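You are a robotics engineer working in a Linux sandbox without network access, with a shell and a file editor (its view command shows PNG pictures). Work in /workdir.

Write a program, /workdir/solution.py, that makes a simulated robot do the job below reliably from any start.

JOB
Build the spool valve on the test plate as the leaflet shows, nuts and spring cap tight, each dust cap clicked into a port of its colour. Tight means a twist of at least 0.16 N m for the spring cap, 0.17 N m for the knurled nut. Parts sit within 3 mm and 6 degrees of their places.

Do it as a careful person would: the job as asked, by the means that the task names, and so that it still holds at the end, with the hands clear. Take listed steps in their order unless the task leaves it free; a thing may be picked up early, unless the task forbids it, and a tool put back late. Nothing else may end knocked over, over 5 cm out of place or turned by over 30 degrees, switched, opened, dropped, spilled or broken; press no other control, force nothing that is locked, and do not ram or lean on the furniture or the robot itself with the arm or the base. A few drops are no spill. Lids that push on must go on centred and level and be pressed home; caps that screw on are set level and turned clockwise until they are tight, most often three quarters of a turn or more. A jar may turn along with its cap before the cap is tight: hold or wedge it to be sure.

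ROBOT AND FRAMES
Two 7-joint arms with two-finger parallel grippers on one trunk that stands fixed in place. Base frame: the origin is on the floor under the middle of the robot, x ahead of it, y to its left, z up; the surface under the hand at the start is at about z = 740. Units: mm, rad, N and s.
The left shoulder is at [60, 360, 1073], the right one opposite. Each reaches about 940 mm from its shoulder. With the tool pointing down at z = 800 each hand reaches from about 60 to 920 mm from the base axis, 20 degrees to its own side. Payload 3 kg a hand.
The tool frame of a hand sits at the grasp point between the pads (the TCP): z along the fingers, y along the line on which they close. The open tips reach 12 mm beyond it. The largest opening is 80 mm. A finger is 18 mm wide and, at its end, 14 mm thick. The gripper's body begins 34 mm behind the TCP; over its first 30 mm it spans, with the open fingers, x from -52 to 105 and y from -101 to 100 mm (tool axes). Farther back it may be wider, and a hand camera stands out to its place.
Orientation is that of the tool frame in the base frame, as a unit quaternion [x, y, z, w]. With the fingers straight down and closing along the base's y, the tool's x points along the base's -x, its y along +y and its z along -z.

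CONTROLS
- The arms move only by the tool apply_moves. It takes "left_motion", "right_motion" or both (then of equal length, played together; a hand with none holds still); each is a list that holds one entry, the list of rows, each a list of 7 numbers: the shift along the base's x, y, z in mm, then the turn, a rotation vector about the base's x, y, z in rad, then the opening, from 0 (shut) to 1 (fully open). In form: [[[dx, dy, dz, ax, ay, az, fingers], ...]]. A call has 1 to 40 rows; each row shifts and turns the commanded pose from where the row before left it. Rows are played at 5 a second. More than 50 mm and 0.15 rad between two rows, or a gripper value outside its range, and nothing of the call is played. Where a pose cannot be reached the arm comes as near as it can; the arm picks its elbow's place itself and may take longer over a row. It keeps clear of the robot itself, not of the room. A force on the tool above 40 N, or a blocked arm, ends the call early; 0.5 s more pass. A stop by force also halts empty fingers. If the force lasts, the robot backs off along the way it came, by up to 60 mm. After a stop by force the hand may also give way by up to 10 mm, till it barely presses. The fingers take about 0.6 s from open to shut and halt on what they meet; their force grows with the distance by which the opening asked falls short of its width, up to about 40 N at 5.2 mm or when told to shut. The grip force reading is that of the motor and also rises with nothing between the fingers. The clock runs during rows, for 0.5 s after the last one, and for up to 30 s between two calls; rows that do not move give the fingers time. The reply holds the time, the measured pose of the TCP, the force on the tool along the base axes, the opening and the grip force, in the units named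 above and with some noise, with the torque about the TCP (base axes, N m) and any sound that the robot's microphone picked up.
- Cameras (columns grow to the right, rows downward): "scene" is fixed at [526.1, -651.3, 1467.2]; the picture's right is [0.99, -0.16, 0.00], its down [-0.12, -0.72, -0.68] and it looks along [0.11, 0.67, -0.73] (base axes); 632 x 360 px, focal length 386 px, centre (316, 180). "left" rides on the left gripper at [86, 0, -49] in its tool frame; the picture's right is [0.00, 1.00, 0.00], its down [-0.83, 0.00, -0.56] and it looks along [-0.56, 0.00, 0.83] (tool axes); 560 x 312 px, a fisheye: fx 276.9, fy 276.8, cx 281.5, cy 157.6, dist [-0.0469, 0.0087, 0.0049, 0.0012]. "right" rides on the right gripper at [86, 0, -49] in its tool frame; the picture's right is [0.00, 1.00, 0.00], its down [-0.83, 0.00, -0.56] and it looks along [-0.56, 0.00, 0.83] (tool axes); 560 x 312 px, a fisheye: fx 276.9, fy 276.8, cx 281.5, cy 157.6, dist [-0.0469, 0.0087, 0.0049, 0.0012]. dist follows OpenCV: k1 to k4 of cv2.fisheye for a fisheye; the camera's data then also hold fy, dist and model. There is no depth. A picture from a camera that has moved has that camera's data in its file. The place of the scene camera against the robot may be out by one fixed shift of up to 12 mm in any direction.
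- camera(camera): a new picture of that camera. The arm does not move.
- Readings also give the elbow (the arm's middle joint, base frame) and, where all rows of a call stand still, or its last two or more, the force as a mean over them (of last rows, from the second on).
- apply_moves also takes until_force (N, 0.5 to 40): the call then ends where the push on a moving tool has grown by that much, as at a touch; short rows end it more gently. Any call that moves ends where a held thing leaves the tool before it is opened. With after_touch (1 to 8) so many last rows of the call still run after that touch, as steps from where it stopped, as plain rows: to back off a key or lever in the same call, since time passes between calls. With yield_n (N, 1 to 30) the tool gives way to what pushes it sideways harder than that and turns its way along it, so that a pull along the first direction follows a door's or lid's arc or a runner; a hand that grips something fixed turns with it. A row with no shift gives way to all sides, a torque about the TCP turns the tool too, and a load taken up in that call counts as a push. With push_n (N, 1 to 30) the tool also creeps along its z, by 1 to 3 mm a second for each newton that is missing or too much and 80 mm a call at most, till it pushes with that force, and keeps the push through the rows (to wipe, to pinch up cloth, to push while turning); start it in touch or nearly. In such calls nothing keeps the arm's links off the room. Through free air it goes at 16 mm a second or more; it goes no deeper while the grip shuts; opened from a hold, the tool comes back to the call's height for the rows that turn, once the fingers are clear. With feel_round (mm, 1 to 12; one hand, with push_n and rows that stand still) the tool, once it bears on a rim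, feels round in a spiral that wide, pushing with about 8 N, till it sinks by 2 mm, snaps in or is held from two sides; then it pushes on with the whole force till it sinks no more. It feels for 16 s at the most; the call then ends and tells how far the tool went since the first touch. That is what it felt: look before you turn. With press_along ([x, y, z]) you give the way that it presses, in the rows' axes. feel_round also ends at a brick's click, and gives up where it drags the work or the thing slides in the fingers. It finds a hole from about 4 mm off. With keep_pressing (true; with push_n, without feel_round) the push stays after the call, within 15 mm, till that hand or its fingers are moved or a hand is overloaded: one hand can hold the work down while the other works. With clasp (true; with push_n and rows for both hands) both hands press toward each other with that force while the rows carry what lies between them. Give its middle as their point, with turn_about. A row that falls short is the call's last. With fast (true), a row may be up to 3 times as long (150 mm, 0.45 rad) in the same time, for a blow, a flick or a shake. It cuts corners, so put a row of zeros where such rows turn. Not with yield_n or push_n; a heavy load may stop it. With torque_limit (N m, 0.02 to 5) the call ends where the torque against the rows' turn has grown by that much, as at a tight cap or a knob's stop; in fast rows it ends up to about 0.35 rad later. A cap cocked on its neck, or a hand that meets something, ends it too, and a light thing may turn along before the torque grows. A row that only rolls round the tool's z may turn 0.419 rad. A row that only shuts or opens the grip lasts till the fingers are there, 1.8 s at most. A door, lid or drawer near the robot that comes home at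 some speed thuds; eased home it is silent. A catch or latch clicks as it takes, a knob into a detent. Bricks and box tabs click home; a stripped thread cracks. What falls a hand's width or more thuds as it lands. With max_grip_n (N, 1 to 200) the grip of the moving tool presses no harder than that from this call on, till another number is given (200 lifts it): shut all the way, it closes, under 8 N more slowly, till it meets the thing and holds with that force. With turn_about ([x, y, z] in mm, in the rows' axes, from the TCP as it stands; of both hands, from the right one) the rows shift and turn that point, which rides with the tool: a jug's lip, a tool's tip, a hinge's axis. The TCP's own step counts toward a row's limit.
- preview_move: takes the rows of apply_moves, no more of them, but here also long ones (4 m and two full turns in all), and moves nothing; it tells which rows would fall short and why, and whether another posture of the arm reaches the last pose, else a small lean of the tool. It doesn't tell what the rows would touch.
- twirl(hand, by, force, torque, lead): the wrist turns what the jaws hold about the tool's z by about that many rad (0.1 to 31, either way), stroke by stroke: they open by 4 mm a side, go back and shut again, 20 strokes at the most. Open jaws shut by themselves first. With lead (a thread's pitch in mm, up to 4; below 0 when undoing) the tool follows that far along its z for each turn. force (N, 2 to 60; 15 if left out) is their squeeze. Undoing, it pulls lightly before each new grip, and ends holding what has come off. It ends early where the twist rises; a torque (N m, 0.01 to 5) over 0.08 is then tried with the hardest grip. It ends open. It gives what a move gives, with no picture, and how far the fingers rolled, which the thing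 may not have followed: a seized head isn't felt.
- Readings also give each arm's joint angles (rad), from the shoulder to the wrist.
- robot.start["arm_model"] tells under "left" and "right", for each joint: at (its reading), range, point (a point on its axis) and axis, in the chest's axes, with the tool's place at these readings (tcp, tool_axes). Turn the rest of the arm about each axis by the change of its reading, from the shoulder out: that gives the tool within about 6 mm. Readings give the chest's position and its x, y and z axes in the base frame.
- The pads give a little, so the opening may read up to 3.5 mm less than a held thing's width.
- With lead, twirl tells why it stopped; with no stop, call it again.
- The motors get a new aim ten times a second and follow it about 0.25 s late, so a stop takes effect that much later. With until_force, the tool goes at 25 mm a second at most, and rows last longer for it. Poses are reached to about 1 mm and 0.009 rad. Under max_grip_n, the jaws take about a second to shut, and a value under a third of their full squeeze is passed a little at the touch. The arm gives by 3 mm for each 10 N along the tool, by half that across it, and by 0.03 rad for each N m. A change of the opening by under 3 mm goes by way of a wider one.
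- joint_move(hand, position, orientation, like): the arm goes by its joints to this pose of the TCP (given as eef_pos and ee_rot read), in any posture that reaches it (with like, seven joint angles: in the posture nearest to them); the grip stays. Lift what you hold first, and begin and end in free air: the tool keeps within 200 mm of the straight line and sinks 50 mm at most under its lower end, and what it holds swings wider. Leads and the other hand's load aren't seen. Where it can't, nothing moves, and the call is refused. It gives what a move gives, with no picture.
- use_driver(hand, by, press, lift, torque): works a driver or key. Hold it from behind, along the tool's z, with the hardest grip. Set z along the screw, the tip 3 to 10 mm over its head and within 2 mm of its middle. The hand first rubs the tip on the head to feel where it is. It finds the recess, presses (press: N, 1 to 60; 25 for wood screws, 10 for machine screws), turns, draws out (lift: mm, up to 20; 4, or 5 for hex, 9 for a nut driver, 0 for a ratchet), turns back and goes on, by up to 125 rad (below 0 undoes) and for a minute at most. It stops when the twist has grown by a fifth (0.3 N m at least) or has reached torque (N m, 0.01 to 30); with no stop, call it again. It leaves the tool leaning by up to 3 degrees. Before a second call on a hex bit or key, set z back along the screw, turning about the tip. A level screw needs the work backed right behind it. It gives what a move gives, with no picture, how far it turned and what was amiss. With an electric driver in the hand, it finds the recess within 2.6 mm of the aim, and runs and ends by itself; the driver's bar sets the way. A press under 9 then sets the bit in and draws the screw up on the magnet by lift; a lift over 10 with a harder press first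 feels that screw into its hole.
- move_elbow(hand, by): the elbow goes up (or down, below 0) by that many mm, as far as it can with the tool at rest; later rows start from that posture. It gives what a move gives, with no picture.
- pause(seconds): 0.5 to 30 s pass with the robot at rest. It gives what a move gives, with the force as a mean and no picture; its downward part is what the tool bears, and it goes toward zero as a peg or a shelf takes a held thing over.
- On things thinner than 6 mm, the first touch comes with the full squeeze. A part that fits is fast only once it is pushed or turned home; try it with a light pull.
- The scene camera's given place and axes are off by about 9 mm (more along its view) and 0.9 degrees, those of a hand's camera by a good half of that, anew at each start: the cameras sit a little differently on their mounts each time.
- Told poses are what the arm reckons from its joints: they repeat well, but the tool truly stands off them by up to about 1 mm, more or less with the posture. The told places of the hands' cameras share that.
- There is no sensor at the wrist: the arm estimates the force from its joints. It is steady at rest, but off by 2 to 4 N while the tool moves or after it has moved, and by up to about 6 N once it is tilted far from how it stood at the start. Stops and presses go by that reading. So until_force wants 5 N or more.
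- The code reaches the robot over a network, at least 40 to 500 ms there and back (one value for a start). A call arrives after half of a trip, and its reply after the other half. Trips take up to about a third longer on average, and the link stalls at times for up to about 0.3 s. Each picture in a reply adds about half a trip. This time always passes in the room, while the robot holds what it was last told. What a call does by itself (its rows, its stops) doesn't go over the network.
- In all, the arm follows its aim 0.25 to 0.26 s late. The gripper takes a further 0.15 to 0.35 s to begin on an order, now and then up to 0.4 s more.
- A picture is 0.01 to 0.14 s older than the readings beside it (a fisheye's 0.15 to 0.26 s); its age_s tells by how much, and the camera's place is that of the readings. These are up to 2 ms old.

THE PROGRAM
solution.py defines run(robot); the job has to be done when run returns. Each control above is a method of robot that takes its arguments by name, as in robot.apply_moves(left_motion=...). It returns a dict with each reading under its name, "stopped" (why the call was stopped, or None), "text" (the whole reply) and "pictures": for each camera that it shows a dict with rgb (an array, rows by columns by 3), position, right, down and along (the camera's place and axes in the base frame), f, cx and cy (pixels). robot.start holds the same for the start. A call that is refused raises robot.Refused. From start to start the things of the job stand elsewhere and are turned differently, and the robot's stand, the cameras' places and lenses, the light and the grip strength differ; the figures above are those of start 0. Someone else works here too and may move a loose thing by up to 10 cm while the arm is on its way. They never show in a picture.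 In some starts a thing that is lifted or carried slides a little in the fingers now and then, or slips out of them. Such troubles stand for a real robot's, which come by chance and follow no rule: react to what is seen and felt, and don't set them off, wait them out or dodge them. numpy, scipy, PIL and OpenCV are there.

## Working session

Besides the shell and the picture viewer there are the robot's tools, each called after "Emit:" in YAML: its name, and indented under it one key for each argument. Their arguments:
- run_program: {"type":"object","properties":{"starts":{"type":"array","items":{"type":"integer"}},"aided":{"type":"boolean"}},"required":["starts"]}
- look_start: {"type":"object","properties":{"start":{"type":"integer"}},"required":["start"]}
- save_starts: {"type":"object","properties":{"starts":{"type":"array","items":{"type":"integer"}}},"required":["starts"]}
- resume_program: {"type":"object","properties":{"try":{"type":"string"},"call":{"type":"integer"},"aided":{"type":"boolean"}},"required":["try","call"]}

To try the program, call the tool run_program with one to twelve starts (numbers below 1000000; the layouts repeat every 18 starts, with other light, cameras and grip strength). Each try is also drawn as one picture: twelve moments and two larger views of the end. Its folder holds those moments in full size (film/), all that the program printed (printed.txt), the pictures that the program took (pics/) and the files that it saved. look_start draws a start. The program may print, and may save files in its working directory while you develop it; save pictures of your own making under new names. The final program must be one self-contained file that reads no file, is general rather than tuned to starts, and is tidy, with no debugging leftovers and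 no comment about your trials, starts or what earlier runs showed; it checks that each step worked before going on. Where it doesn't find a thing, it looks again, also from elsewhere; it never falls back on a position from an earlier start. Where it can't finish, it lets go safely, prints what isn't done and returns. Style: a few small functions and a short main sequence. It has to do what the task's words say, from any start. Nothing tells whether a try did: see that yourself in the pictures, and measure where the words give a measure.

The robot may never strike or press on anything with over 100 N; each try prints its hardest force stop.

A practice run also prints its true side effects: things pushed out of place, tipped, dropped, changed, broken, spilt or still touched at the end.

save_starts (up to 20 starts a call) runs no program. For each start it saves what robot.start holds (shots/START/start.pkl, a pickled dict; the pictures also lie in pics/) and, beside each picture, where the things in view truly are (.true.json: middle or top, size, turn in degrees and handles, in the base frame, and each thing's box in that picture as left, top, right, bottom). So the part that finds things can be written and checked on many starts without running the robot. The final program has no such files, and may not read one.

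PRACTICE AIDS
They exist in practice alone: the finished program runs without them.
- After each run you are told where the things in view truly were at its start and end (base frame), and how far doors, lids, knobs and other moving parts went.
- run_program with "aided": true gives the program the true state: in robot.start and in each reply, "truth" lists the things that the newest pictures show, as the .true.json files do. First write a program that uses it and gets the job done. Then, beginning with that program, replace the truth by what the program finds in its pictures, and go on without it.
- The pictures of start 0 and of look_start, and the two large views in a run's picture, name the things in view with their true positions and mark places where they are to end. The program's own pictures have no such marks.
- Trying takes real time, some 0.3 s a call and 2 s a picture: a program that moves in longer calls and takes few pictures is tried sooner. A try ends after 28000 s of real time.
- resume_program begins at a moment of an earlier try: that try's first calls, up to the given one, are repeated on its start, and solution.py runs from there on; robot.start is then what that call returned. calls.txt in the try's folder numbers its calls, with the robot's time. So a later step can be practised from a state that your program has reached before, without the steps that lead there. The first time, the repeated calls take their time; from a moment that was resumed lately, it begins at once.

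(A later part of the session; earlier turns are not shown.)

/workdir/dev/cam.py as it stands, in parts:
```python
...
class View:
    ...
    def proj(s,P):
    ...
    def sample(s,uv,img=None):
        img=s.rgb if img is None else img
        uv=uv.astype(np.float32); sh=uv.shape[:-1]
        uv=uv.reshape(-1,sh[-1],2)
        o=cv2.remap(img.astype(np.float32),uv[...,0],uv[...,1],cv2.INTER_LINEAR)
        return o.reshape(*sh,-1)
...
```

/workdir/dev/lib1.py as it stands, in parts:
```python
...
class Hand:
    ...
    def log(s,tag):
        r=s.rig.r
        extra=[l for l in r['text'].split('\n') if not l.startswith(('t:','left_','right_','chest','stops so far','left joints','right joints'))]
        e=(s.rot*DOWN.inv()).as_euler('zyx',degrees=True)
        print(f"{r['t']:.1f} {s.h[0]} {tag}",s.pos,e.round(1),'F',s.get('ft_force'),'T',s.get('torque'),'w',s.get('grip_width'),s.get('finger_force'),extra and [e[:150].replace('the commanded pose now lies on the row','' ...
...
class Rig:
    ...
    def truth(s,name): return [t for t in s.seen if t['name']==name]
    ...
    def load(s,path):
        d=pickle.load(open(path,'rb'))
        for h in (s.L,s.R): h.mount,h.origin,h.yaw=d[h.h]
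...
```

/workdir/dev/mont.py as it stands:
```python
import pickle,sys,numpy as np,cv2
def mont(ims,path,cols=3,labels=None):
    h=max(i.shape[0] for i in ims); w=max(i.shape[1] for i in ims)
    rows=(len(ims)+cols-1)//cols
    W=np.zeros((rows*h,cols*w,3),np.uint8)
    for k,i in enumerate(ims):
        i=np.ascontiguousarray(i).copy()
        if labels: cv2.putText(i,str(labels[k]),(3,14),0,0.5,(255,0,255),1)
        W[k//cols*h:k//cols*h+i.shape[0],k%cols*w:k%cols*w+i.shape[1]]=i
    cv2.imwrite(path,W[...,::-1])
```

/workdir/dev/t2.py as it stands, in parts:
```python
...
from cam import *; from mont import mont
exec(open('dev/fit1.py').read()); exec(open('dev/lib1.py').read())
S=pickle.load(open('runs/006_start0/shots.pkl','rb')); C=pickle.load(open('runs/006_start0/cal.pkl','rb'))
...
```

Emit:
run_program:
  starts: [6,7,8,9,10,11,12,13,14,15,16,17]
  aided: true

```text
start 6: the program ran to its end; ended at 34 s after 30 calls; force stops 0; side effects: none; picture: runs/014_start6/film.png
truly, at the start (base frame, mm): valve body middle [737.0, 297.0, 779.0], turned 81.0 degrees; bronze sleeve middle [652.0, 115.0, 784.0], turned 71.0 degrees; passed spool middle [651.0, 337.0, 790.0], turned -93.0 degrees; spring seat middle [584.0, 172.0, 750.0], turned 85.0 degrees; coil spring middle [495.0, -23.0, 753.0], turned 27.0 degrees; spring cap middle [772.0, -150.0, 775.0], turned -10.0 degrees; knurled nut middle [836.0, -207.0, 748.0], turned -35.0 degrees; knurled nut middle [498.0, -324.0, 748.0], turned 85.0 degrees; red dust cap middle [825.0, -133.0, 751.0], turned -8.0 degrees; yellow dust cap middle [834.0, -13.0, 751.0], turned 73.0 degrees; yellow dust cap middle [744.0, -243.0, 751.0], turned -10.0 degrees; green dust cap middle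 [613.0, -146.0, 751.0], turned -44.0 degrees; plug holder middle [611.0, -305.0, 750.0], turned -90.0 degrees
truly, at the end (base frame, mm): valve body middle [737.0, 297.0, 779.0], turned 81.0 degrees; bronze sleeve middle [652.0, 115.0, 784.0], turned 71.0 degrees; passed spool middle [651.0, 337.0, 790.0], turned -93.0 degrees; spring seat middle [584.0, 172.0, 750.0], turned 85.0 degrees; coil spring middle [495.0, -23.0, 753.0], turned 27.0 degrees; spring cap middle [772.0, -150.0, 775.0], turned -10.0 degrees; knurled nut middle [836.0, -207.0, 748.0], turned -35.0 degrees; knurled nut middle [498.0, -324.0, 748.0], turned 85.0 degrees; red dust cap middle [825.0, -133.0, 751.0], turned -8.0 degrees; yellow dust cap middle [834.0, -13.0, 751.0], turned 73.0 degrees; yellow dust cap middle [744.0, -243.0, 751.0], turned -10.0 degrees; green dust cap middle [613.0, -146.0, 751.0], turned -44.0 degrees; plug holder middle [611.0, -305.0, 750.0], turned -90.0 degrees; leaflet middle [967.0, 43.0, 873.0], turned -88.0 degrees

start 7: the program ran to its end; ended at 32 s after 30 calls; force stops 0; side effects: none; picture: runs/014_start7/film.png
truly, at the start (base frame, mm): valve body middle [715.0, 339.0, 779.0], turned 20.0 degrees; bronze sleeve middle [660.0, 98.0, 784.0], turned -116.0 degrees; passed spool middle [627.0, 176.0, 790.0], turned -122.0 degrees; spring seat middle [532.0, -150.0, 750.0], turned 93.0 degrees; coil spring middle [478.0, -40.0, 753.0], turned 63.0 degrees; spring cap middle [707.0, -271.0, 775.0], turned -105.0 degrees; knurled nut middle [805.0, -55.0, 748.0], turned -27.0 degrees; knurled nut middle [774.0, -334.0, 748.0], turned -34.0 degrees; red dust cap middle [785.0, -392.0, 751.0], turned 115.0 degrees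; yellow dust cap middle [704.0, -477.0, 751.0], turned 82.0 degrees; yellow dust cap middle [752.0, -125.0, 751.0], turned -169.0 degrees; green dust cap middle [797.0, -269.0, 751.0], turned -31.0 degrees; plug holder middle [611.0, -355.0, 750.0], turned -90.0 degrees
truly, at the end (base frame, mm): valve body middle [715.0, 339.0, 779.0], turned 20.0 degrees; bronze sleeve middle [660.0, 98.0, 784.0], turned -116.0 degrees; passed spool middle [627.0, 176.0, 790.0], turned -122.0 degrees; spring seat middle [532.0, -150.0, 750.0], turned 93.0 degrees; coil spring middle [478.0, -40.0, 753.0], turned 63.0 degrees; spring cap middle [707.0, -271.0, 775.0], turned -105.0 degrees; knurled nut middle [805.0, -55.0, 748.0], turned -27.0 degrees; knurled nut middle [774.0, -334.0, 748.0], turned -34.0 degrees; red dust cap middle [785.0, -392.0, 751.0], turned 115.0 degrees; yellow dust cap middle [704.0, -477.0, 751.0], turned 82.0 degrees; yellow dust cap middle [752.0, -125.0, 751.0], turned -169.0 degrees; green dust cap middle [797.0, -269.0, 751.0], turned -31.0 degrees; plug holder middle [611.0, -355.0, 750.0], turned -90.0 degrees; leaflet middle [991.0, -39.0, 873.0], turned -101.0 degrees

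start 8: the program ran to its end; ended at 30 s after 30 calls; force stops 0; side effects: none; picture: runs/014_start8/film.png
truly, at the start (base frame, mm): valve body middle [815.0, 353.0, 779.0], turned 142.0 degrees; bronze sleeve middle [552.0, 366.0, 784.0], turned -111.0 degrees; passed spool middle [629.0, 409.0, 790.0], turned -127.0 degrees; spring seat middle [548.0, 112.0, 750.0], turned -107.0 degrees; coil spring middle [578.0, 256.0, 753.0], turned -170.0 degrees; spring cap middle [806.0, 139.0, 775.0], turned -130.0 degrees; knurled nut middle [500.0, -164.0, 748.0], turned 103.0 degrees; knurled nut middle [759.0, -154.0, 748.0], turned -51.0 degrees; red dust cap middle [640.0, -225.0, 751.0], turned 171.0 degrees; yellow dust cap middle [837.0, -28.0, 751.0], turned -18.0 degrees; yellow dust cap middle [545.0, -186.0, 751.0], turned -71.0 degrees; green dust cap middle [700.0, -70.0, 751.0], turned 71.0 degrees; plug holder middle [611.0, -105.0, 750.0], turned -90.0 degrees
truly, at the end (base frame, mm): valve body middle [815.0, 353.0, 779.0], turned 142.0 degrees; bronze sleeve middle [552.0, 366.0, 784.0], turned -111.0 degrees; passed spool middle [629.0, 409.0, 790.0], turned -127.0 degrees; spring seat middle [548.0, 112.0, 750.0], turned -107.0 degrees; coil spring middle [578.0, 256.0, 753.0], turned -170.0 degrees; spring cap middle [806.0, 139.0, 775.0], turned -130.0 degrees; knurled nut middle [500.0, -164.0, 748.0], turned 103.0 degrees; knurled nut middle [759.0, -154.0, 748.0], turned -51.0 degrees; red dust cap middle [640.0, -225.0, 751.0], turned 171.0 degrees; yellow dust cap middle [837.0, -28.0, 751.0], turned -18.0 degrees; yellow dust cap middle [545.0, -186.0, 751.0], turned -71.0 degrees; green dust cap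 middle [700.0, -70.0, 751.0], turned 71.0 degrees; leaflet middle [1020.0, 166.0, 873.0], turned -94.0 degrees; plug holder middle [611.0, -105.0, 750.0], turned -90.0 degrees

start 9: the program ran to its end; ended at 41 s after 30 calls; force stops 0; side effects: none; picture: runs/014_start9/film.png
truly, at the start (base frame, mm): valve body middle [577.0, 411.0, 779.0], turned 8.0 degrees; bronze sleeve middle [693.0, 350.0, 784.0], turned 54.0 degrees; passed spool middle [492.0, 282.0, 790.0], turned -123.0 degrees; spring seat middle [708.0, -144.0, 750.0], turned -117.0 degrees; coil spring middle [581.0, 228.0, 753.0], turned 93.0 degrees; spring cap middle [356.0, -233.0, 775.0], turned -7.0 degrees; knurled nut middle [742.0, 0.0, 748.0], turned -37.0 degrees; knurled nut middle [495.0, -331.0, 748.0], turned 91.0 degrees; red dust cap middle [465.0, -237.0, 751.0], turned -74.0 degrees; yellow dust cap middle [537.0, 135.0, 751.0], turned 167.0 degrees; yellow dust cap middle [637.0, -362.0, 751.0], turned 37.0 degrees; green dust cap middle [732.0, 60.0, 751.0], turned -123.0 degrees; plug holder middle [561.0, -255.0, 750.0], turned -90.0 degrees
truly, at the end (base frame, mm): valve body middle [577.0, 411.0, 779.0], turned 8.0 degrees; bronze sleeve middle [693.0, 350.0, 784.0], turned 54.0 degrees; passed spool middle [492.0, 282.0, 790.0], turned -123.0 degrees; spring seat middle [708.0, -144.0, 750.0], turned -117.0 degrees; coil spring middle [581.0, 228.0, 753.0], turned 93.0 degrees; spring cap middle [356.0, -233.0, 775.0], turned -7.0 degrees; knurled nut middle [742.0, 0.0, 748.0], turned -37.0 degrees; knurled nut middle [495.0, -331.0, 748.0], turned 91.0 degrees; red dust cap middle [465.0, -237.0, 751.0], turned -74.0 degrees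; yellow dust cap middle [537.0, 135.0, 751.0], turned 167.0 degrees; yellow dust cap middle [637.0, -362.0, 751.0], turned 37.0 degrees; green dust cap middle [732.0, 60.0, 751.0], turned -123.0 degrees; plug holder middle [561.0, -255.0, 750.0], turned -90.0 degrees; leaflet middle [961.0, 76.0, 873.0], turned -87.0 degrees

start 10: the program ran to its end; ended at 30 s after 30 calls; force stops 0; side effects: none; picture: runs/014_start10/film.png
truly, at the start (base frame, mm): valve body middle [797.0, 244.0, 779.0], turned 172.0 degrees; bronze sleeve middle [616.0, 326.0, 784.0], turned 106.0 degrees; passed spool middle [552.0, 266.0, 790.0], turned -111.0 degrees; spring seat middle [599.0, 175.0, 750.0], turned -99.0 degrees; coil spring middle [801.0, 343.0, 753.0], turned 126.0 degrees; spring cap middle [761.0, 126.0, 775.0], turned 128.0 degrees; knurled nut middle [424.0, -191.0, 748.0], turned -66.0 degrees; knurled nut middle [475.0, -114.0, 748.0], turned -16.0 degrees; red dust cap middle [741.0, -195.0, 751.0], turned 179.0 degrees; yellow dust cap middle [719.0, -158.0, 751.0], turned 82.0 degrees; yellow dust cap middle [755.0, -132.0, 751.0], turned 9.0 degrees; green dust cap middle [557.0, 25.0, 751.0], turned 155.0 degrees; plug holder middle [611.0, -255.0, 750.0], turned -90.0 degrees
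truly, at the end (base frame, mm): valve body middle [797.0, 244.0, 779.0], turned 172.0 degrees; bronze sleeve middle [616.0, 326.0, 784.0], turned 106.0 degrees; passed spool middle [552.0, 266.0, 790.0], turned -111.0 degrees; spring seat middle [599.0, 175.0, 750.0], turned -99.0 degrees; coil spring middle [801.0, 343.0, 753.0], turned 126.0 degrees; spring cap middle [761.0, 126.0, 775.0], turned 128.0 degrees; knurled nut middle [424.0, -191.0, 748.0], turned -66.0 degrees; knurled nut middle [475.0, -114.0, 748.0], turned -16.0 degrees; red dust cap middle [741.0, -195.0, 751.0], turned 179.0 degrees; yellow dust cap middle [719.0, -158.0, 751.0], turned 82.0 degrees; yellow dust cap middle [755.0, -132.0, 751.0], turned 9.0 degrees; green dust cap middle [557.0, 25.0, 751.0], turned 155.0 degrees; plug holder middle [611.0, -255.0, 750.0], turned -90.0 degrees; leaflet middle [1026.0, 96.0, 873.0], turned -92.0 degrees

start 11: the program ran to its end; ended at 32 s after 30 calls; force stops 0; side effects: none; picture: runs/014_start11/film.png
truly, at the start (base frame, mm): valve body middle [594.0, 146.0, 779.0], turned 40.0 degrees; bronze sleeve middle [566.0, 422.0, 784.0], turned 106.0 degrees; passed spool middle [529.0, 271.0, 790.0], turned -122.0 degrees; spring seat middle [734.0, -68.0, 750.0], turned -66.0 degrees; coil spring middle [616.0, 298.0, 753.0], turned 157.0 degrees; spring cap middle [389.0, -311.0, 775.0], turned 82.0 degrees; knurled nut middle [472.0, 29.0, 748.0], turned 165.0 degrees; knurled nut middle [726.0, -135.0, 748.0], turned -62.0 degrees; red dust cap middle [519.0, -170.0, 751.0], turned 146.0 degrees; yellow dust cap middle [494.0, -108.0, 751.0], turned 100.0 degrees; yellow dust cap middle [626.0, -359.0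, 751.0], turned -136.0 degrees; green dust cap middle [729.0, -181.0, 751.0], turned 178.0 degrees; plug holder middle [561.0, -305.0, 750.0], turned -90.0 degrees
truly, at the end (base frame, mm): valve body middle [594.0, 146.0, 779.0], turned 40.0 degrees; bronze sleeve middle [566.0, 422.0, 784.0], turned 106.0 degrees; passed spool middle [529.0, 271.0, 790.0], turned -122.0 degrees; spring seat middle [734.0, -68.0, 750.0], turned -66.0 degrees; coil spring middle [616.0, 298.0, 753.0], turned 157.0 degrees; spring cap middle [389.0, -311.0, 775.0], turned 82.0 degrees; knurled nut middle [472.0, 29.0, 748.0], turned 165.0 degrees; knurled nut middle [726.0, -135.0, 748.0], turned -62.0 degrees; red dust cap middle [519.0, -170.0, 751.0], turned 146.0 degrees; yellow dust cap middle [494.0, -108.0, 751.0], turned 100.0 degrees; yellow dust cap middle [626.0, -359.0, 751.0], turned -136.0 degrees; green dust cap middle [729.0, -181.0, 751.0], turned 178.0 degrees; plug holder middle [561.0, -305.0, 750.0], turned -90.0 degrees; leaflet middle [900.0, 12.0, 873.0], turned -81.0 degrees

start 12: the program ran to its end; ended at 29 s after 30 calls; force stops 0; side effects: none; picture: runs/014_start12/film.png
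truly, at the start (base frame, mm): valve body middle [735.0, 199.0, 779.0], turned 121.0 degrees; bronze sleeve middle [794.0, 6.0, 784.0], turned 21.0 degrees; passed spool middle [633.0, 294.0, 790.0], turned -121.0 degrees; spring seat middle [519.0, -193.0, 750.0], turned -44.0 degrees; coil spring middle [425.0, 192.0, 753.0], turned -135.0 degrees; spring cap middle [751.0, -283.0, 775.0], turned 152.0 degrees; knurled nut middle [570.0, -91.0, 748.0], turned 14.0 degrees; knurled nut middle [800.0, -44.0, 748.0], turned 177.0 degrees; red dust cap middle [659.0, -414.0, 751.0], turned -108.0 degrees; yellow dust cap middle [669.0, -195.0, 760.0], turned -156.0 degrees; yellow dust cap middle [564.0, -473.0, 751.0], turned -86.0 degrees; green dust cap middle [824.0, -148.0, 751.0], turned 173.0 degrees; plug holder middle [611.0, -355.0, 750.0], turned -90.0 degrees
truly, at the end (base frame, mm): valve body middle [735.0, 199.0, 779.0], turned 121.0 degrees; bronze sleeve middle [794.0, 6.0, 784.0], turned 21.0 degrees; passed spool middle [633.0, 294.0, 790.0], turned -121.0 degrees; spring seat middle [519.0, -193.0, 750.0], turned -44.0 degrees; coil spring middle [425.0, 192.0, 753.0], turned -135.0 degrees; spring cap middle [751.0, -283.0, 775.0], turned 152.0 degrees; knurled nut middle [570.0, -91.0, 748.0], turned 14.0 degrees; knurled nut middle [800.0, -44.0, 748.0], turned 177.0 degrees; red dust cap middle [659.0, -414.0, 751.0], turned -108.0 degrees; yellow dust cap middle [669.0, -195.0, 760.0], turned -156.0 degrees; yellow dust cap middle [564.0, -473.0, 751.0], turned -86.0 degrees; green dust cap middle [824.0, -148.0, 751.0], turned 173.0 degrees; plug holder middle [611.0, -355.0, 750.0], turned -90.0 degrees; leaflet middle [1004.0,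 -40.0, 873.0], turned -88.0 degrees

start 13: the program ran to its end; ended at 25 s after 30 calls; force stops 0; side effects: none; picture: runs/014_start13/film.png
truly, at the start (base frame, mm): valve body middle [629.0, 11.0, 779.0], turned -89.0 degrees; bronze sleeve middle [723.0, 96.0, 784.0], turned -31.0 degrees; passed spool middle [759.0, 242.0, 790.0], turned -96.0 degrees; spring seat middle [870.0, 271.0, 750.0], turned 127.0 degrees; coil spring middle [675.0, 216.0, 753.0], turned -79.0 degrees; spring cap middle [864.0, -237.0, 775.0], turned 61.0 degrees; knurled nut middle [571.0, -176.0, 748.0], turned 107.0 degrees; knurled nut middle [844.0, -112.0, 748.0], turned 45.0 degrees; red dust cap middle [592.0, -459.0, 751.0], turned -121.0 degrees; yellow dust cap middle [766.0, -233.0, 750.0], turned 139.0 degrees; yellow dust cap middle [561.0, -259.0, 751.0], turned 105.0 degrees; green dust cap middle [805.0, -167.0, 751.0], turned -28.0 degrees; plug holder middle [714.0, -359.0, 750.0], turned -118.0 degrees
truly, at the end (base frame, mm): valve body middle [629.0, 11.0, 779.0], turned -89.0 degrees; bronze sleeve middle [723.0, 96.0, 784.0], turned -31.0 degrees; passed spool middle [759.0, 242.0, 790.0], turned -96.0 degrees; spring seat middle [870.0, 271.0, 750.0], turned 127.0 degrees; coil spring middle [675.0, 216.0, 753.0], turned -79.0 degrees; spring cap middle [864.0, -237.0, 775.0], turned 61.0 degrees; knurled nut middle [571.0, -176.0, 748.0], turned 107.0 degrees; knurled nut middle [844.0, -112.0, 748.0], turned 45.0 degrees; red dust cap middle [592.0, -459.0, 751.0], turned -121.0 degrees; yellow dust cap middle [766.0, -233.0, 750.0], turned 139.0 degrees; yellow dust cap middle [561.0, -259.0, 751.0], turned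 105.0 degrees; green dust cap middle [805.0, -167.0, 751.0], turned -28.0 degrees; plug holder middle [714.0, -359.0, 750.0], turned -118.0 degrees; leaflet middle [1039.0, -196.0, 873.0], turned -100.0 degrees

start 14: the program ran to its end; ended at 28 s after 30 calls; force stops 0; side effects: none; picture: runs/014_start14/film.png
truly, at the start (base frame, mm): valve body middle [734.0, 106.0, 779.0], turned -177.0 degrees; bronze sleeve middle [747.0, 33.0, 784.0], turned 158.0 degrees; passed spool middle [562.0, 153.0, 790.0], turned -109.0 degrees; spring seat middle [630.0, 179.0, 750.0], turned 6.0 degrees; coil spring middle [414.0, 25.0, 753.0], turned 137.0 degrees; spring cap middle [694.0, -247.0, 775.0], turned 18.0 degrees; knurled nut middle [484.0, -382.0, 748.0], turned -48.0 degrees; knurled nut middle [528.0, -169.0, 748.0], turned -52.0 degrees; red dust cap middle [672.0, -332.0, 751.0], turned -7.0 degrees; yellow dust cap middle [760.0, -135.0, 751.0], turned 89.0 degrees; yellow dust cap middle [569.0, -410.0, 751.0], turned 35.0 degrees; green dust cap middle [545.0, -223.0, 751.0], turned 69.0 degrees; plug holder middle [580.0, -328.0, 750.0], turned -73.0 degrees
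truly, at the end (base frame, mm): valve body middle [734.0, 106.0, 779.0], turned -177.0 degrees; bronze sleeve middle [747.0, 33.0, 784.0], turned 158.0 degrees; passed spool middle [562.0, 153.0, 790.0], turned -109.0 degrees; spring seat middle [630.0, 179.0, 750.0], turned 6.0 degrees; coil spring middle [414.0, 25.0, 753.0], turned 137.0 degrees; spring cap middle [694.0, -247.0, 775.0], turned 18.0 degrees; knurled nut middle [484.0, -382.0, 748.0], turned -48.0 degrees; knurled nut middle [528.0, -169.0, 748.0], turned -52.0 degrees; red dust cap middle [672.0, -332.0, 751.0], turned -7.0 degrees; yellow dust cap middle [760.0, -135.0, 751.0], turned 89.0 degrees; yellow dust cap middle [569.0, -410.0, 751.0], turned 35.0 degrees; green dust cap middle [545.0, -223.0, 751.0], turned 69.0 degrees; plug holder middle [580.0, -328.0, 750.0], turned -73.0 degrees; leaflet middle [975.0, -62.0, 873.0], turned -89.0 degrees

start 15: the program ran to its end; ended at 42 s after 30 calls; force stops 0; side effects: none; picture: runs/014_start15/film.png
truly, at the start (base frame, mm): valve body middle [854.0, -3.0, 779.0], turned -54.0 degrees; bronze sleeve middle [560.0, 143.0, 784.0], turned 58.0 degrees; passed spool middle [691.0, 135.0, 790.0], turned -105.0 degrees; spring seat middle [824.0, 175.0, 750.0], turned 129.0 degrees; coil spring middle [642.0, 71.0, 753.0], turned 10.0 degrees; spring cap middle [855.0, -279.0, 775.0], turned 8.0 degrees; knurled nut middle [598.0, -337.0, 748.0], turned 177.0 degrees; knurled nut middle [662.0, -215.0, 748.0], turned -136.0 degrees; red dust cap middle [685.0, -262.0, 751.0], turned 26.0 degrees; yellow dust cap middle [845.0, -156.0, 751.0], turned 121.0 degrees; yellow dust cap middle [576.0, -282.0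, 751.0], turned 44.0 degrees; green dust cap middle [640.0, -40.0, 751.0], turned 39.0 degrees; plug holder middle [715.0, -378.0, 750.0], turned -91.0 degrees
truly, at the end (base frame, mm): valve body middle [854.0, -3.0, 779.0], turned -54.0 degrees; bronze sleeve middle [560.0, 143.0, 784.0], turned 58.0 degrees; passed spool middle [691.0, 135.0, 790.0], turned -105.0 degrees; spring seat middle [824.0, 175.0, 750.0], turned 129.0 degrees; coil spring middle [642.0, 71.0, 753.0], turned 10.0 degrees; spring cap middle [855.0, -279.0, 775.0], turned 8.0 degrees; knurled nut middle [598.0, -337.0, 748.0], turned 177.0 degrees; knurled nut middle [662.0, -215.0, 748.0], turned -136.0 degrees; red dust cap middle [685.0, -262.0, 751.0], turned 26.0 degrees; yellow dust cap middle [845.0, -156.0, 751.0], turned 121.0 degrees; yellow dust cap middle [576.0, -282.0, 751.0], turned 44.0 degrees; green dust cap middle [640.0, -40.0, 751.0], turned 39.0 degrees; plug holder middle [715.0, -378.0, 750.0], turned -91.0 degrees

start 16: the program ran to its end; ended at 37 s after 30 calls; force stops 0; side effects: none; picture: runs/014_start16/film.png
truly, at the start (base frame, mm): valve body middle [652.0, 368.0, 779.0], turned 26.0 degrees; bronze sleeve middle [562.0, 201.0, 784.0], turned 142.0 degrees; passed spool middle [722.0, 244.0, 790.0], turned -109.0 degrees; spring seat middle [695.0, 190.0, 750.0], turned -87.0 degrees; coil spring middle [540.0, 84.0, 753.0], turned -63.0 degrees; spring cap middle [455.0, -350.0, 775.0], turned -20.0 degrees; knurled nut middle [553.0, -205.0, 748.0], turned -99.0 degrees; knurled nut middle [577.0, -31.0, 748.0], turned 5.0 degrees; red dust cap middle [676.0, -189.0, 751.0], turned -67.0 degrees; yellow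 dust cap middle [834.0, -271.0, 751.0], turned -79.0 degrees; yellow dust cap middle [834.0, -200.0, 751.0], turned 36.0 degrees; green dust cap middle [618.0, -460.0, 751.0], turned 103.0 degrees; plug holder middle [611.0, -305.0, 750.0], turned -90.0 degrees
truly, at the end (base frame, mm): valve body middle [652.0, 368.0, 779.0], turned 26.0 degrees; bronze sleeve middle [562.0, 201.0, 784.0], turned 142.0 degrees; passed spool middle [722.0, 244.0, 790.0], turned -109.0 degrees; spring seat middle [695.0, 190.0, 750.0], turned -87.0 degrees; coil spring middle [540.0, 84.0, 753.0], turned -63.0 degrees; spring cap middle [455.0, -350.0, 775.0], turned -20.0 degrees; knurled nut middle [553.0, -205.0, 748.0], turned -99.0 degrees; knurled nut middle [577.0, -31.0, 748.0], turned 5.0 degrees; red dust cap middle [676.0, -189.0, 751.0], turned -67.0 degrees; yellow dust cap middle [834.0, -271.0, 751.0], turned -79.0 degrees; yellow dust cap middle [834.0, -200.0, 751.0], turned 36.0 degrees; green dust cap middle [618.0, -460.0, 751.0], turned 103.0 degrees; plug holder middle [611.0, -305.0, 750.0], turned -90.0 degrees; leaflet middle [972.0, -36.0, 873.0], turned -92.0 degrees

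start 17: the program ran to its end; ended at 33 s after 30 calls; force stops 0; side effects: none; picture: runs/014_start17/film.png
truly, at the start (base frame, mm): valve body middle [687.0, 178.0, 779.0], turned -8.0 degrees; bronze sleeve middle [436.0, -66.0, 784.0], turned -167.0 degrees; passed spool middle [674.0, 275.0, 790.0], turned -89.0 degrees; spring seat middle [493.0, 0.0, 750.0], turned 95.0 degrees; coil spring middle [580.0, 214.0, 753.0], turned -50.0 degrees; spring cap middle [500.0, -120.0, 775.0], turned -9.0 degrees; knurled nut middle [380.0, -126.0, 748.0], turned -73.0 degrees; knurled nut middle [530.0, -227.0, 748.0], turned -90.0 degrees; red dust cap middle [775.0, -287.0, 751.0], turned -119.0 degrees; yellow dust cap middle [703.0, -127.0, 751.0], turned -179.0 degrees; yellow dust cap middle [715.0, -219.0, 751.0], turned 138.0 degrees; green dust cap middle [656.0, -403.0, 751.0], turned -78.0 degrees; plug holder middle [561.0, -355.0, 750.0], turned -90.0 degrees
truly, at the end (base frame, mm): valve body middle [687.0, 178.0, 779.0], turned -8.0 degrees; bronze sleeve middle [436.0, -66.0, 784.0], turned -167.0 degrees; passed spool middle [674.0, 275.0, 790.0], turned -89.0 degrees; spring seat middle [493.0, 0.0, 750.0], turned 95.0 degrees; coil spring middle [580.0, 214.0, 753.0], turned -50.0 degrees; spring cap middle [500.0, -120.0, 775.0], turned -9.0 degrees; knurled nut middle [380.0, -126.0, 748.0], turned -73.0 degrees; knurled nut middle [530.0, -227.0, 748.0], turned -90.0 degrees; red dust cap middle [775.0, -287.0, 751.0], turned -119.0 degrees; yellow dust cap middle [703.0, -127.0, 751.0], turned -179.0 degrees; yellow dust cap middle [715.0, -219.0, 751.0], turned 138.0 degrees; green dust cap middle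 [656.0, -403.0, 751.0], turned -78.0 degrees; plug holder middle [561.0, -355.0, 750.0], turned -90.0 degrees; leaflet middle [919.0, -6.0, 873.0], turned -88.0 degrees
```

View /workdir/pics/m0.png

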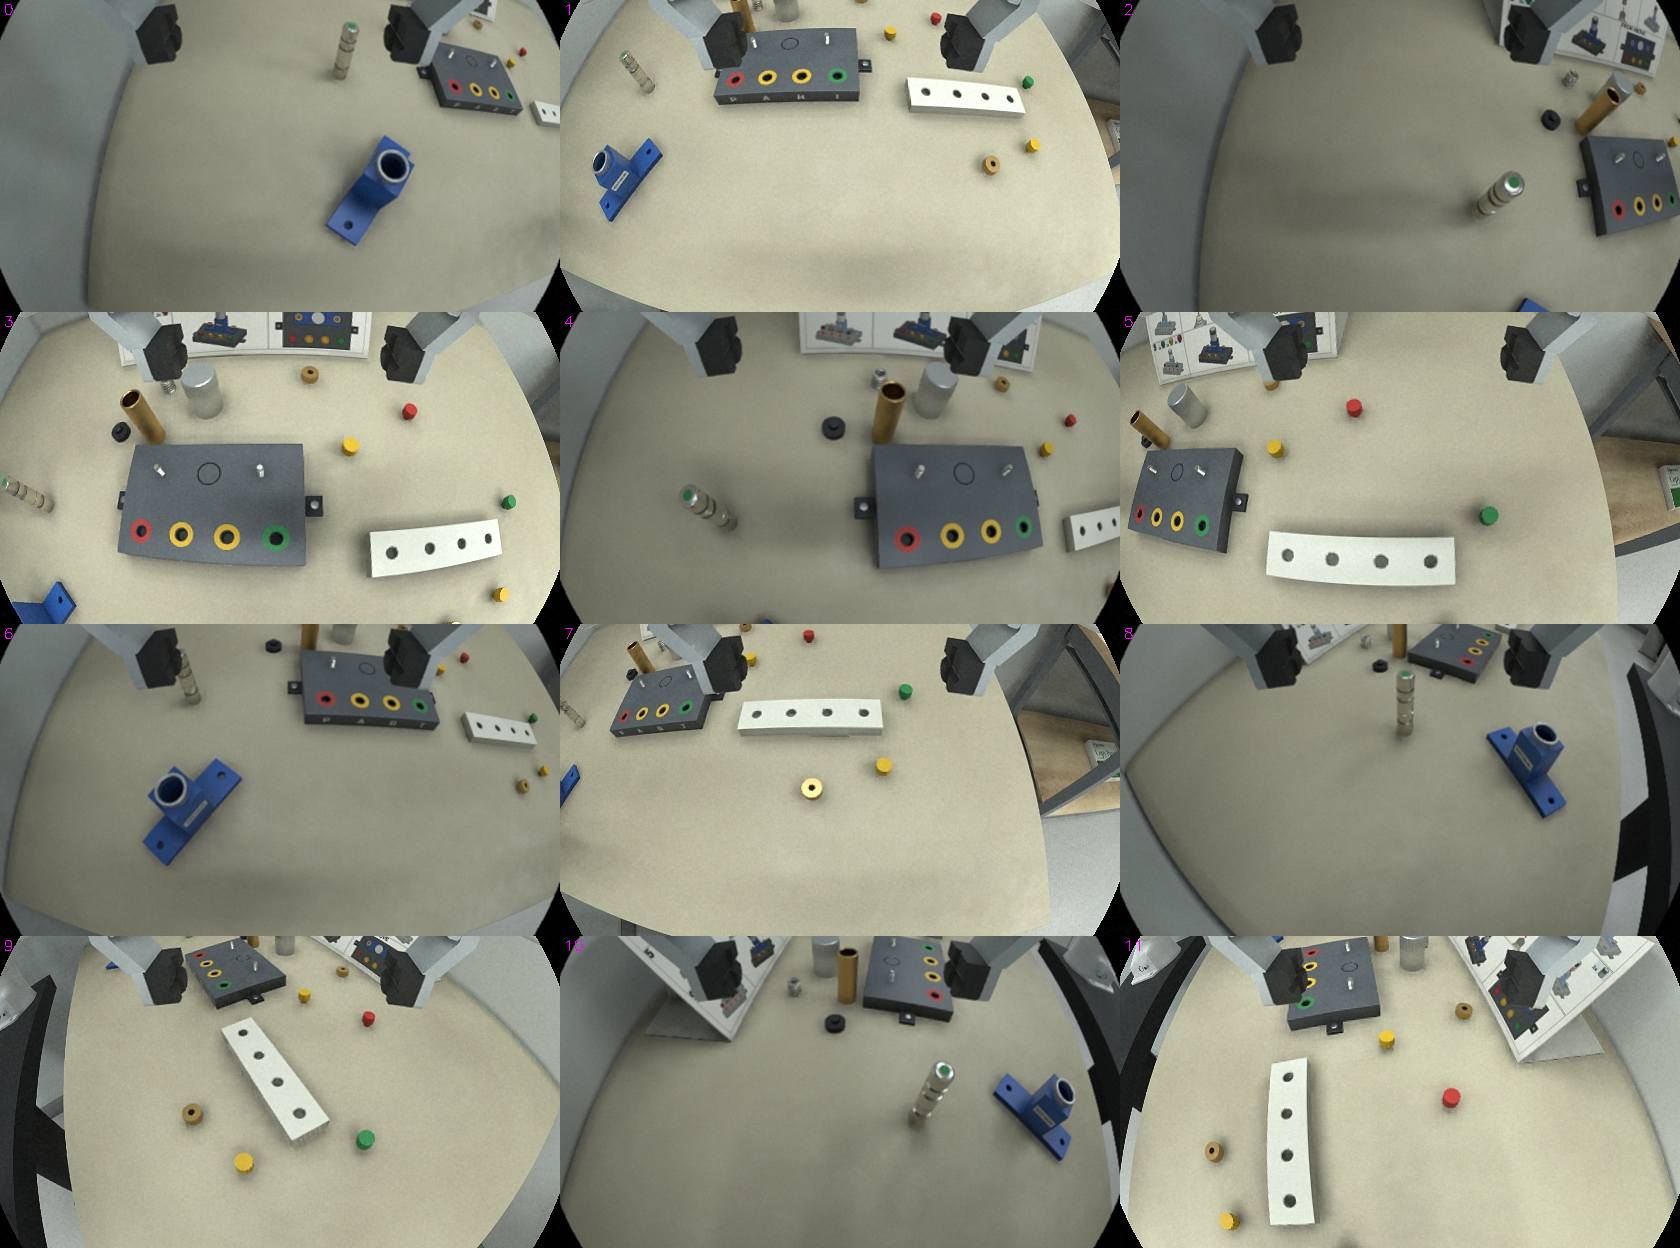

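```bash
cd /workdir; cat > dev/data.py <<'EOF'
import pickle,glob,numpy as np,json
def survey(s):
    d=glob.glob(f'/workdir/runs/01[34]_start{s}')[0]
    S=pickle.load(open(d+'/shots.pkl','rb')); T={}
    for t in pickle.load(open(d+'/truth.pkl','rb')): T[(t['name'],tuple(np.round(np.array(t['centre'])/3)))]=t
    return S,list(T.values())
EOF
python3 - <<'EOF'
import sys; sys.path.insert(0,'dev')
from mont import *; from data import *
ims=[];lab=[]
for s in range(18):
    S,T=survey(s); k=4 if s%2 else 3
    ims.append(S[k]['rgb'][::-1,::-1]); lab.append(s)
    print(s,[np.median(S[k]['rgb'][60:150,150:400].reshape(-1,3),0) for k in (6,7)])
mont(ims[:18],'pics/m0.png',3,lab)
print([t for t in T if t['name']=='leaflet'])
EOF
```

```text
0 [array([151., 144., 125.]), array([184., 169., 145.])]
1 [array([164., 157., 139.]), array([156., 145., 122.])]
2 [array([138., 127., 106.]), array([134., 134., 118.])]
3 [array([150., 142., 125.]), array([193., 183., 161.])]
4 [array([143., 137., 117.]), array([152., 155., 138.])]
5 [array([140., 140., 123.]), array([193., 193., 167.])]
6 [array([156., 154., 134.]), array([142., 137., 118.])]
7 [array([135., 132., 112.]), array([162., 164., 150.])]
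8 [array([201., 198., 175.]), array([145., 143., 127.])]
9 [array([144., 133., 107.]), array([173., 160., 128.])]
10 [array([163., 166., 159.]), array([160., 158., 141.])]
11 [array([156., 151., 131.]), array([175., 166., 139.])]
12 [array([148., 134., 106.]), array([219., 181., 145.])]
13 [array([166., 158., 140.]), array([180., 173., 156.])]
14 [array([165., 160., 135.]), array([176., 165., 140.])]
15 [array([145., 137., 115.]), array([137., 129., 112.])]
16 [array([147., 136., 111.]), array([144., 138., 116.])]
17 [array([111., 113., 103.]), array([142., 141., 126.])]
[{'name': 'leaflet', 'centre': [919.0, -6.0, 873.0], 'size': [420.0, 193.0, 265.0], 'yaw': -88.0, 'tilt': 0, 'foot_top_z': [740.0, 1005.0]}]
```

View /workdir/pics/m0.png

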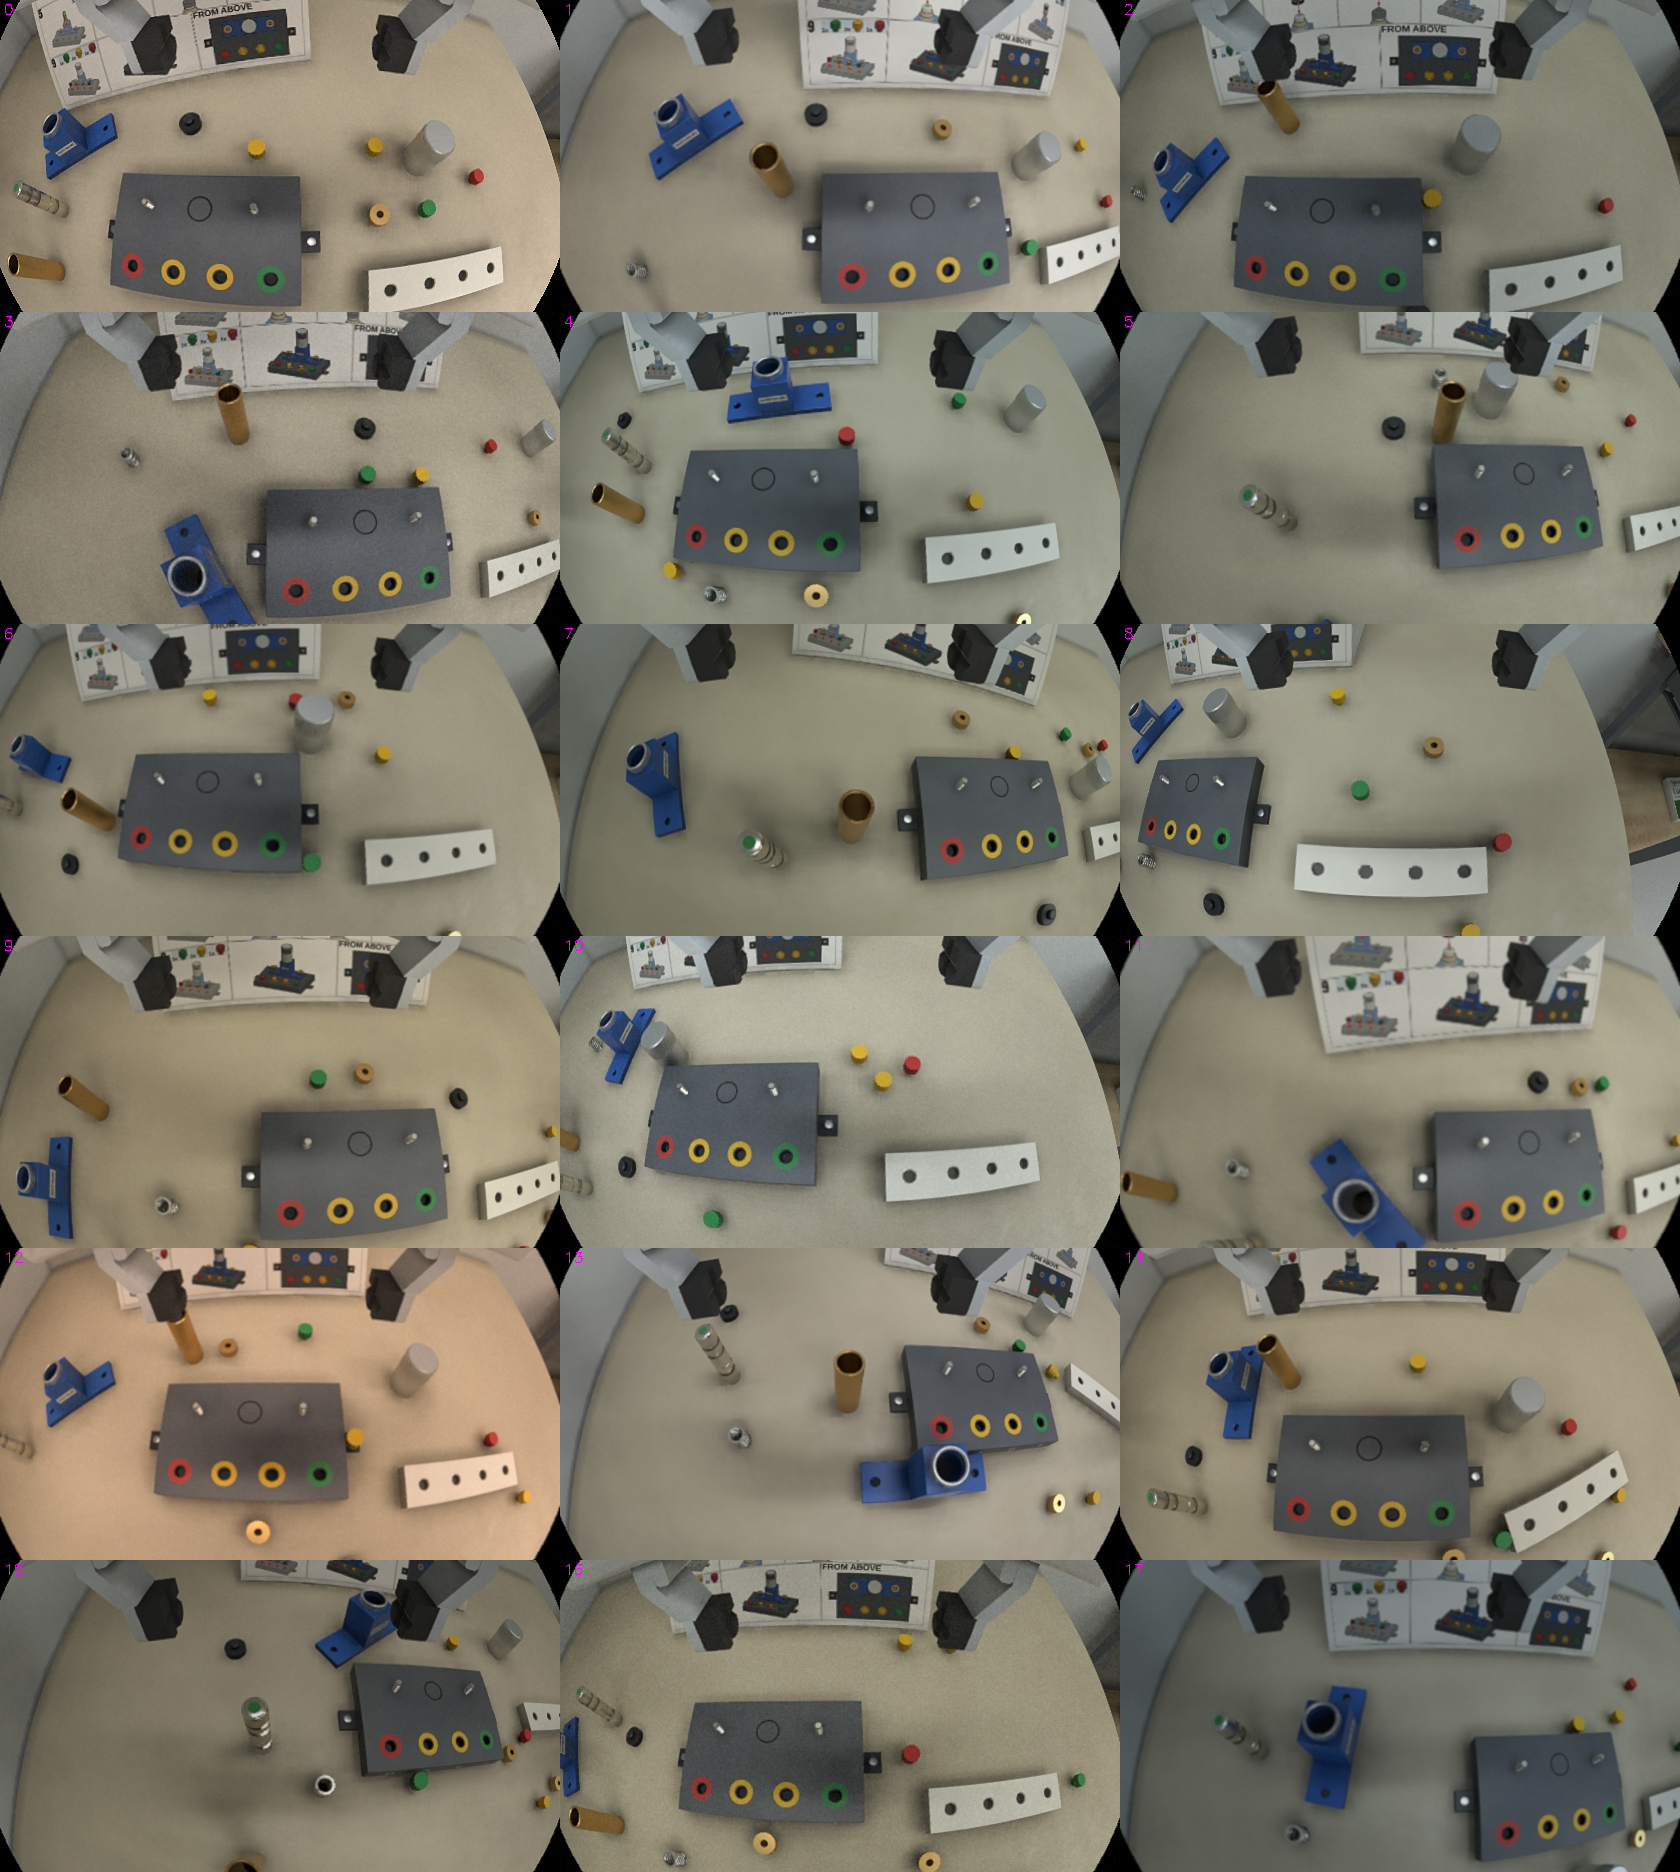

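```bash
cd /workdir; cat > dev/c1.py <<'EOF'
import sys; sys.path.insert(0,'dev')
exec(open('dev/cam.py').read()); exec(open('dev/lib1.py').read()); exec(open('dev/fit1.py').read())
from data import *; from mont import mont
def feat(rgb):
    l=np.log(cv2.GaussianBlur(rgb.astype(np.float32),(0,0),.7)+8)
    return np.dstack([l.mean(2),l[...,0]-l[...,1],l[...,1]-l[...,2]])
G=np.stack(np.meshgrid(np.arange(380,800,10.),np.arange(-450,420,10.),[740.]),-1).reshape(-1,3)
def inside(uv): return (uv>3).all(-1)&(uv<[556,308]).all(-1)
out={}
for s in range(18):
    S,T=survey(s); V=[View(p) for p in S]
    for h in ('left','right'):
        vs=[v for v in V if v.p['hand']==h]
        px=np.vstack([v.sample(v.proj(G)[inside(v.proj(G))][None],feat(v.rgb))[0] for v in vs]); w=np.median(px,0)
        for v in vs: v.f=feat(v.rgb)-w.astype(np.float32)
        M=np.array([[-70,75,0],[-70,25,0],[-70,-25,0],[-70,-75,0],[0,0,0.]]); obs=[]; found=[]
        for v in vs:
            m=((np.hypot(v.f[...,1],v.f[...,2])>.25)).astype(np.uint8)
            cs,hi=cv2.findContours(m,cv2.RETR_CCOMP,cv2.CHAIN_APPROX_NONE)
        out[s,h]=w
    pickle.dump([(v.p,v.f) for v in V],open(f'/tmp/f{s}.pkl','wb'))
    if s in (12,17,5):
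        ims=[np.clip(128+V[k].f[::-1,::-1]*[120,400,300],0,255).astype(np.uint8) for k in (3,4)]
        out[s]=[np.repeat(i[...,c:c+1],3,2) for i in ims for c in range(3)]
mont(out[12][:3]+out[17][3:]+out[5][3:]+out[5][:3],'pics/m0.png',3)
EOF
python3 dev/c1.py
```

```text
(no output)
```

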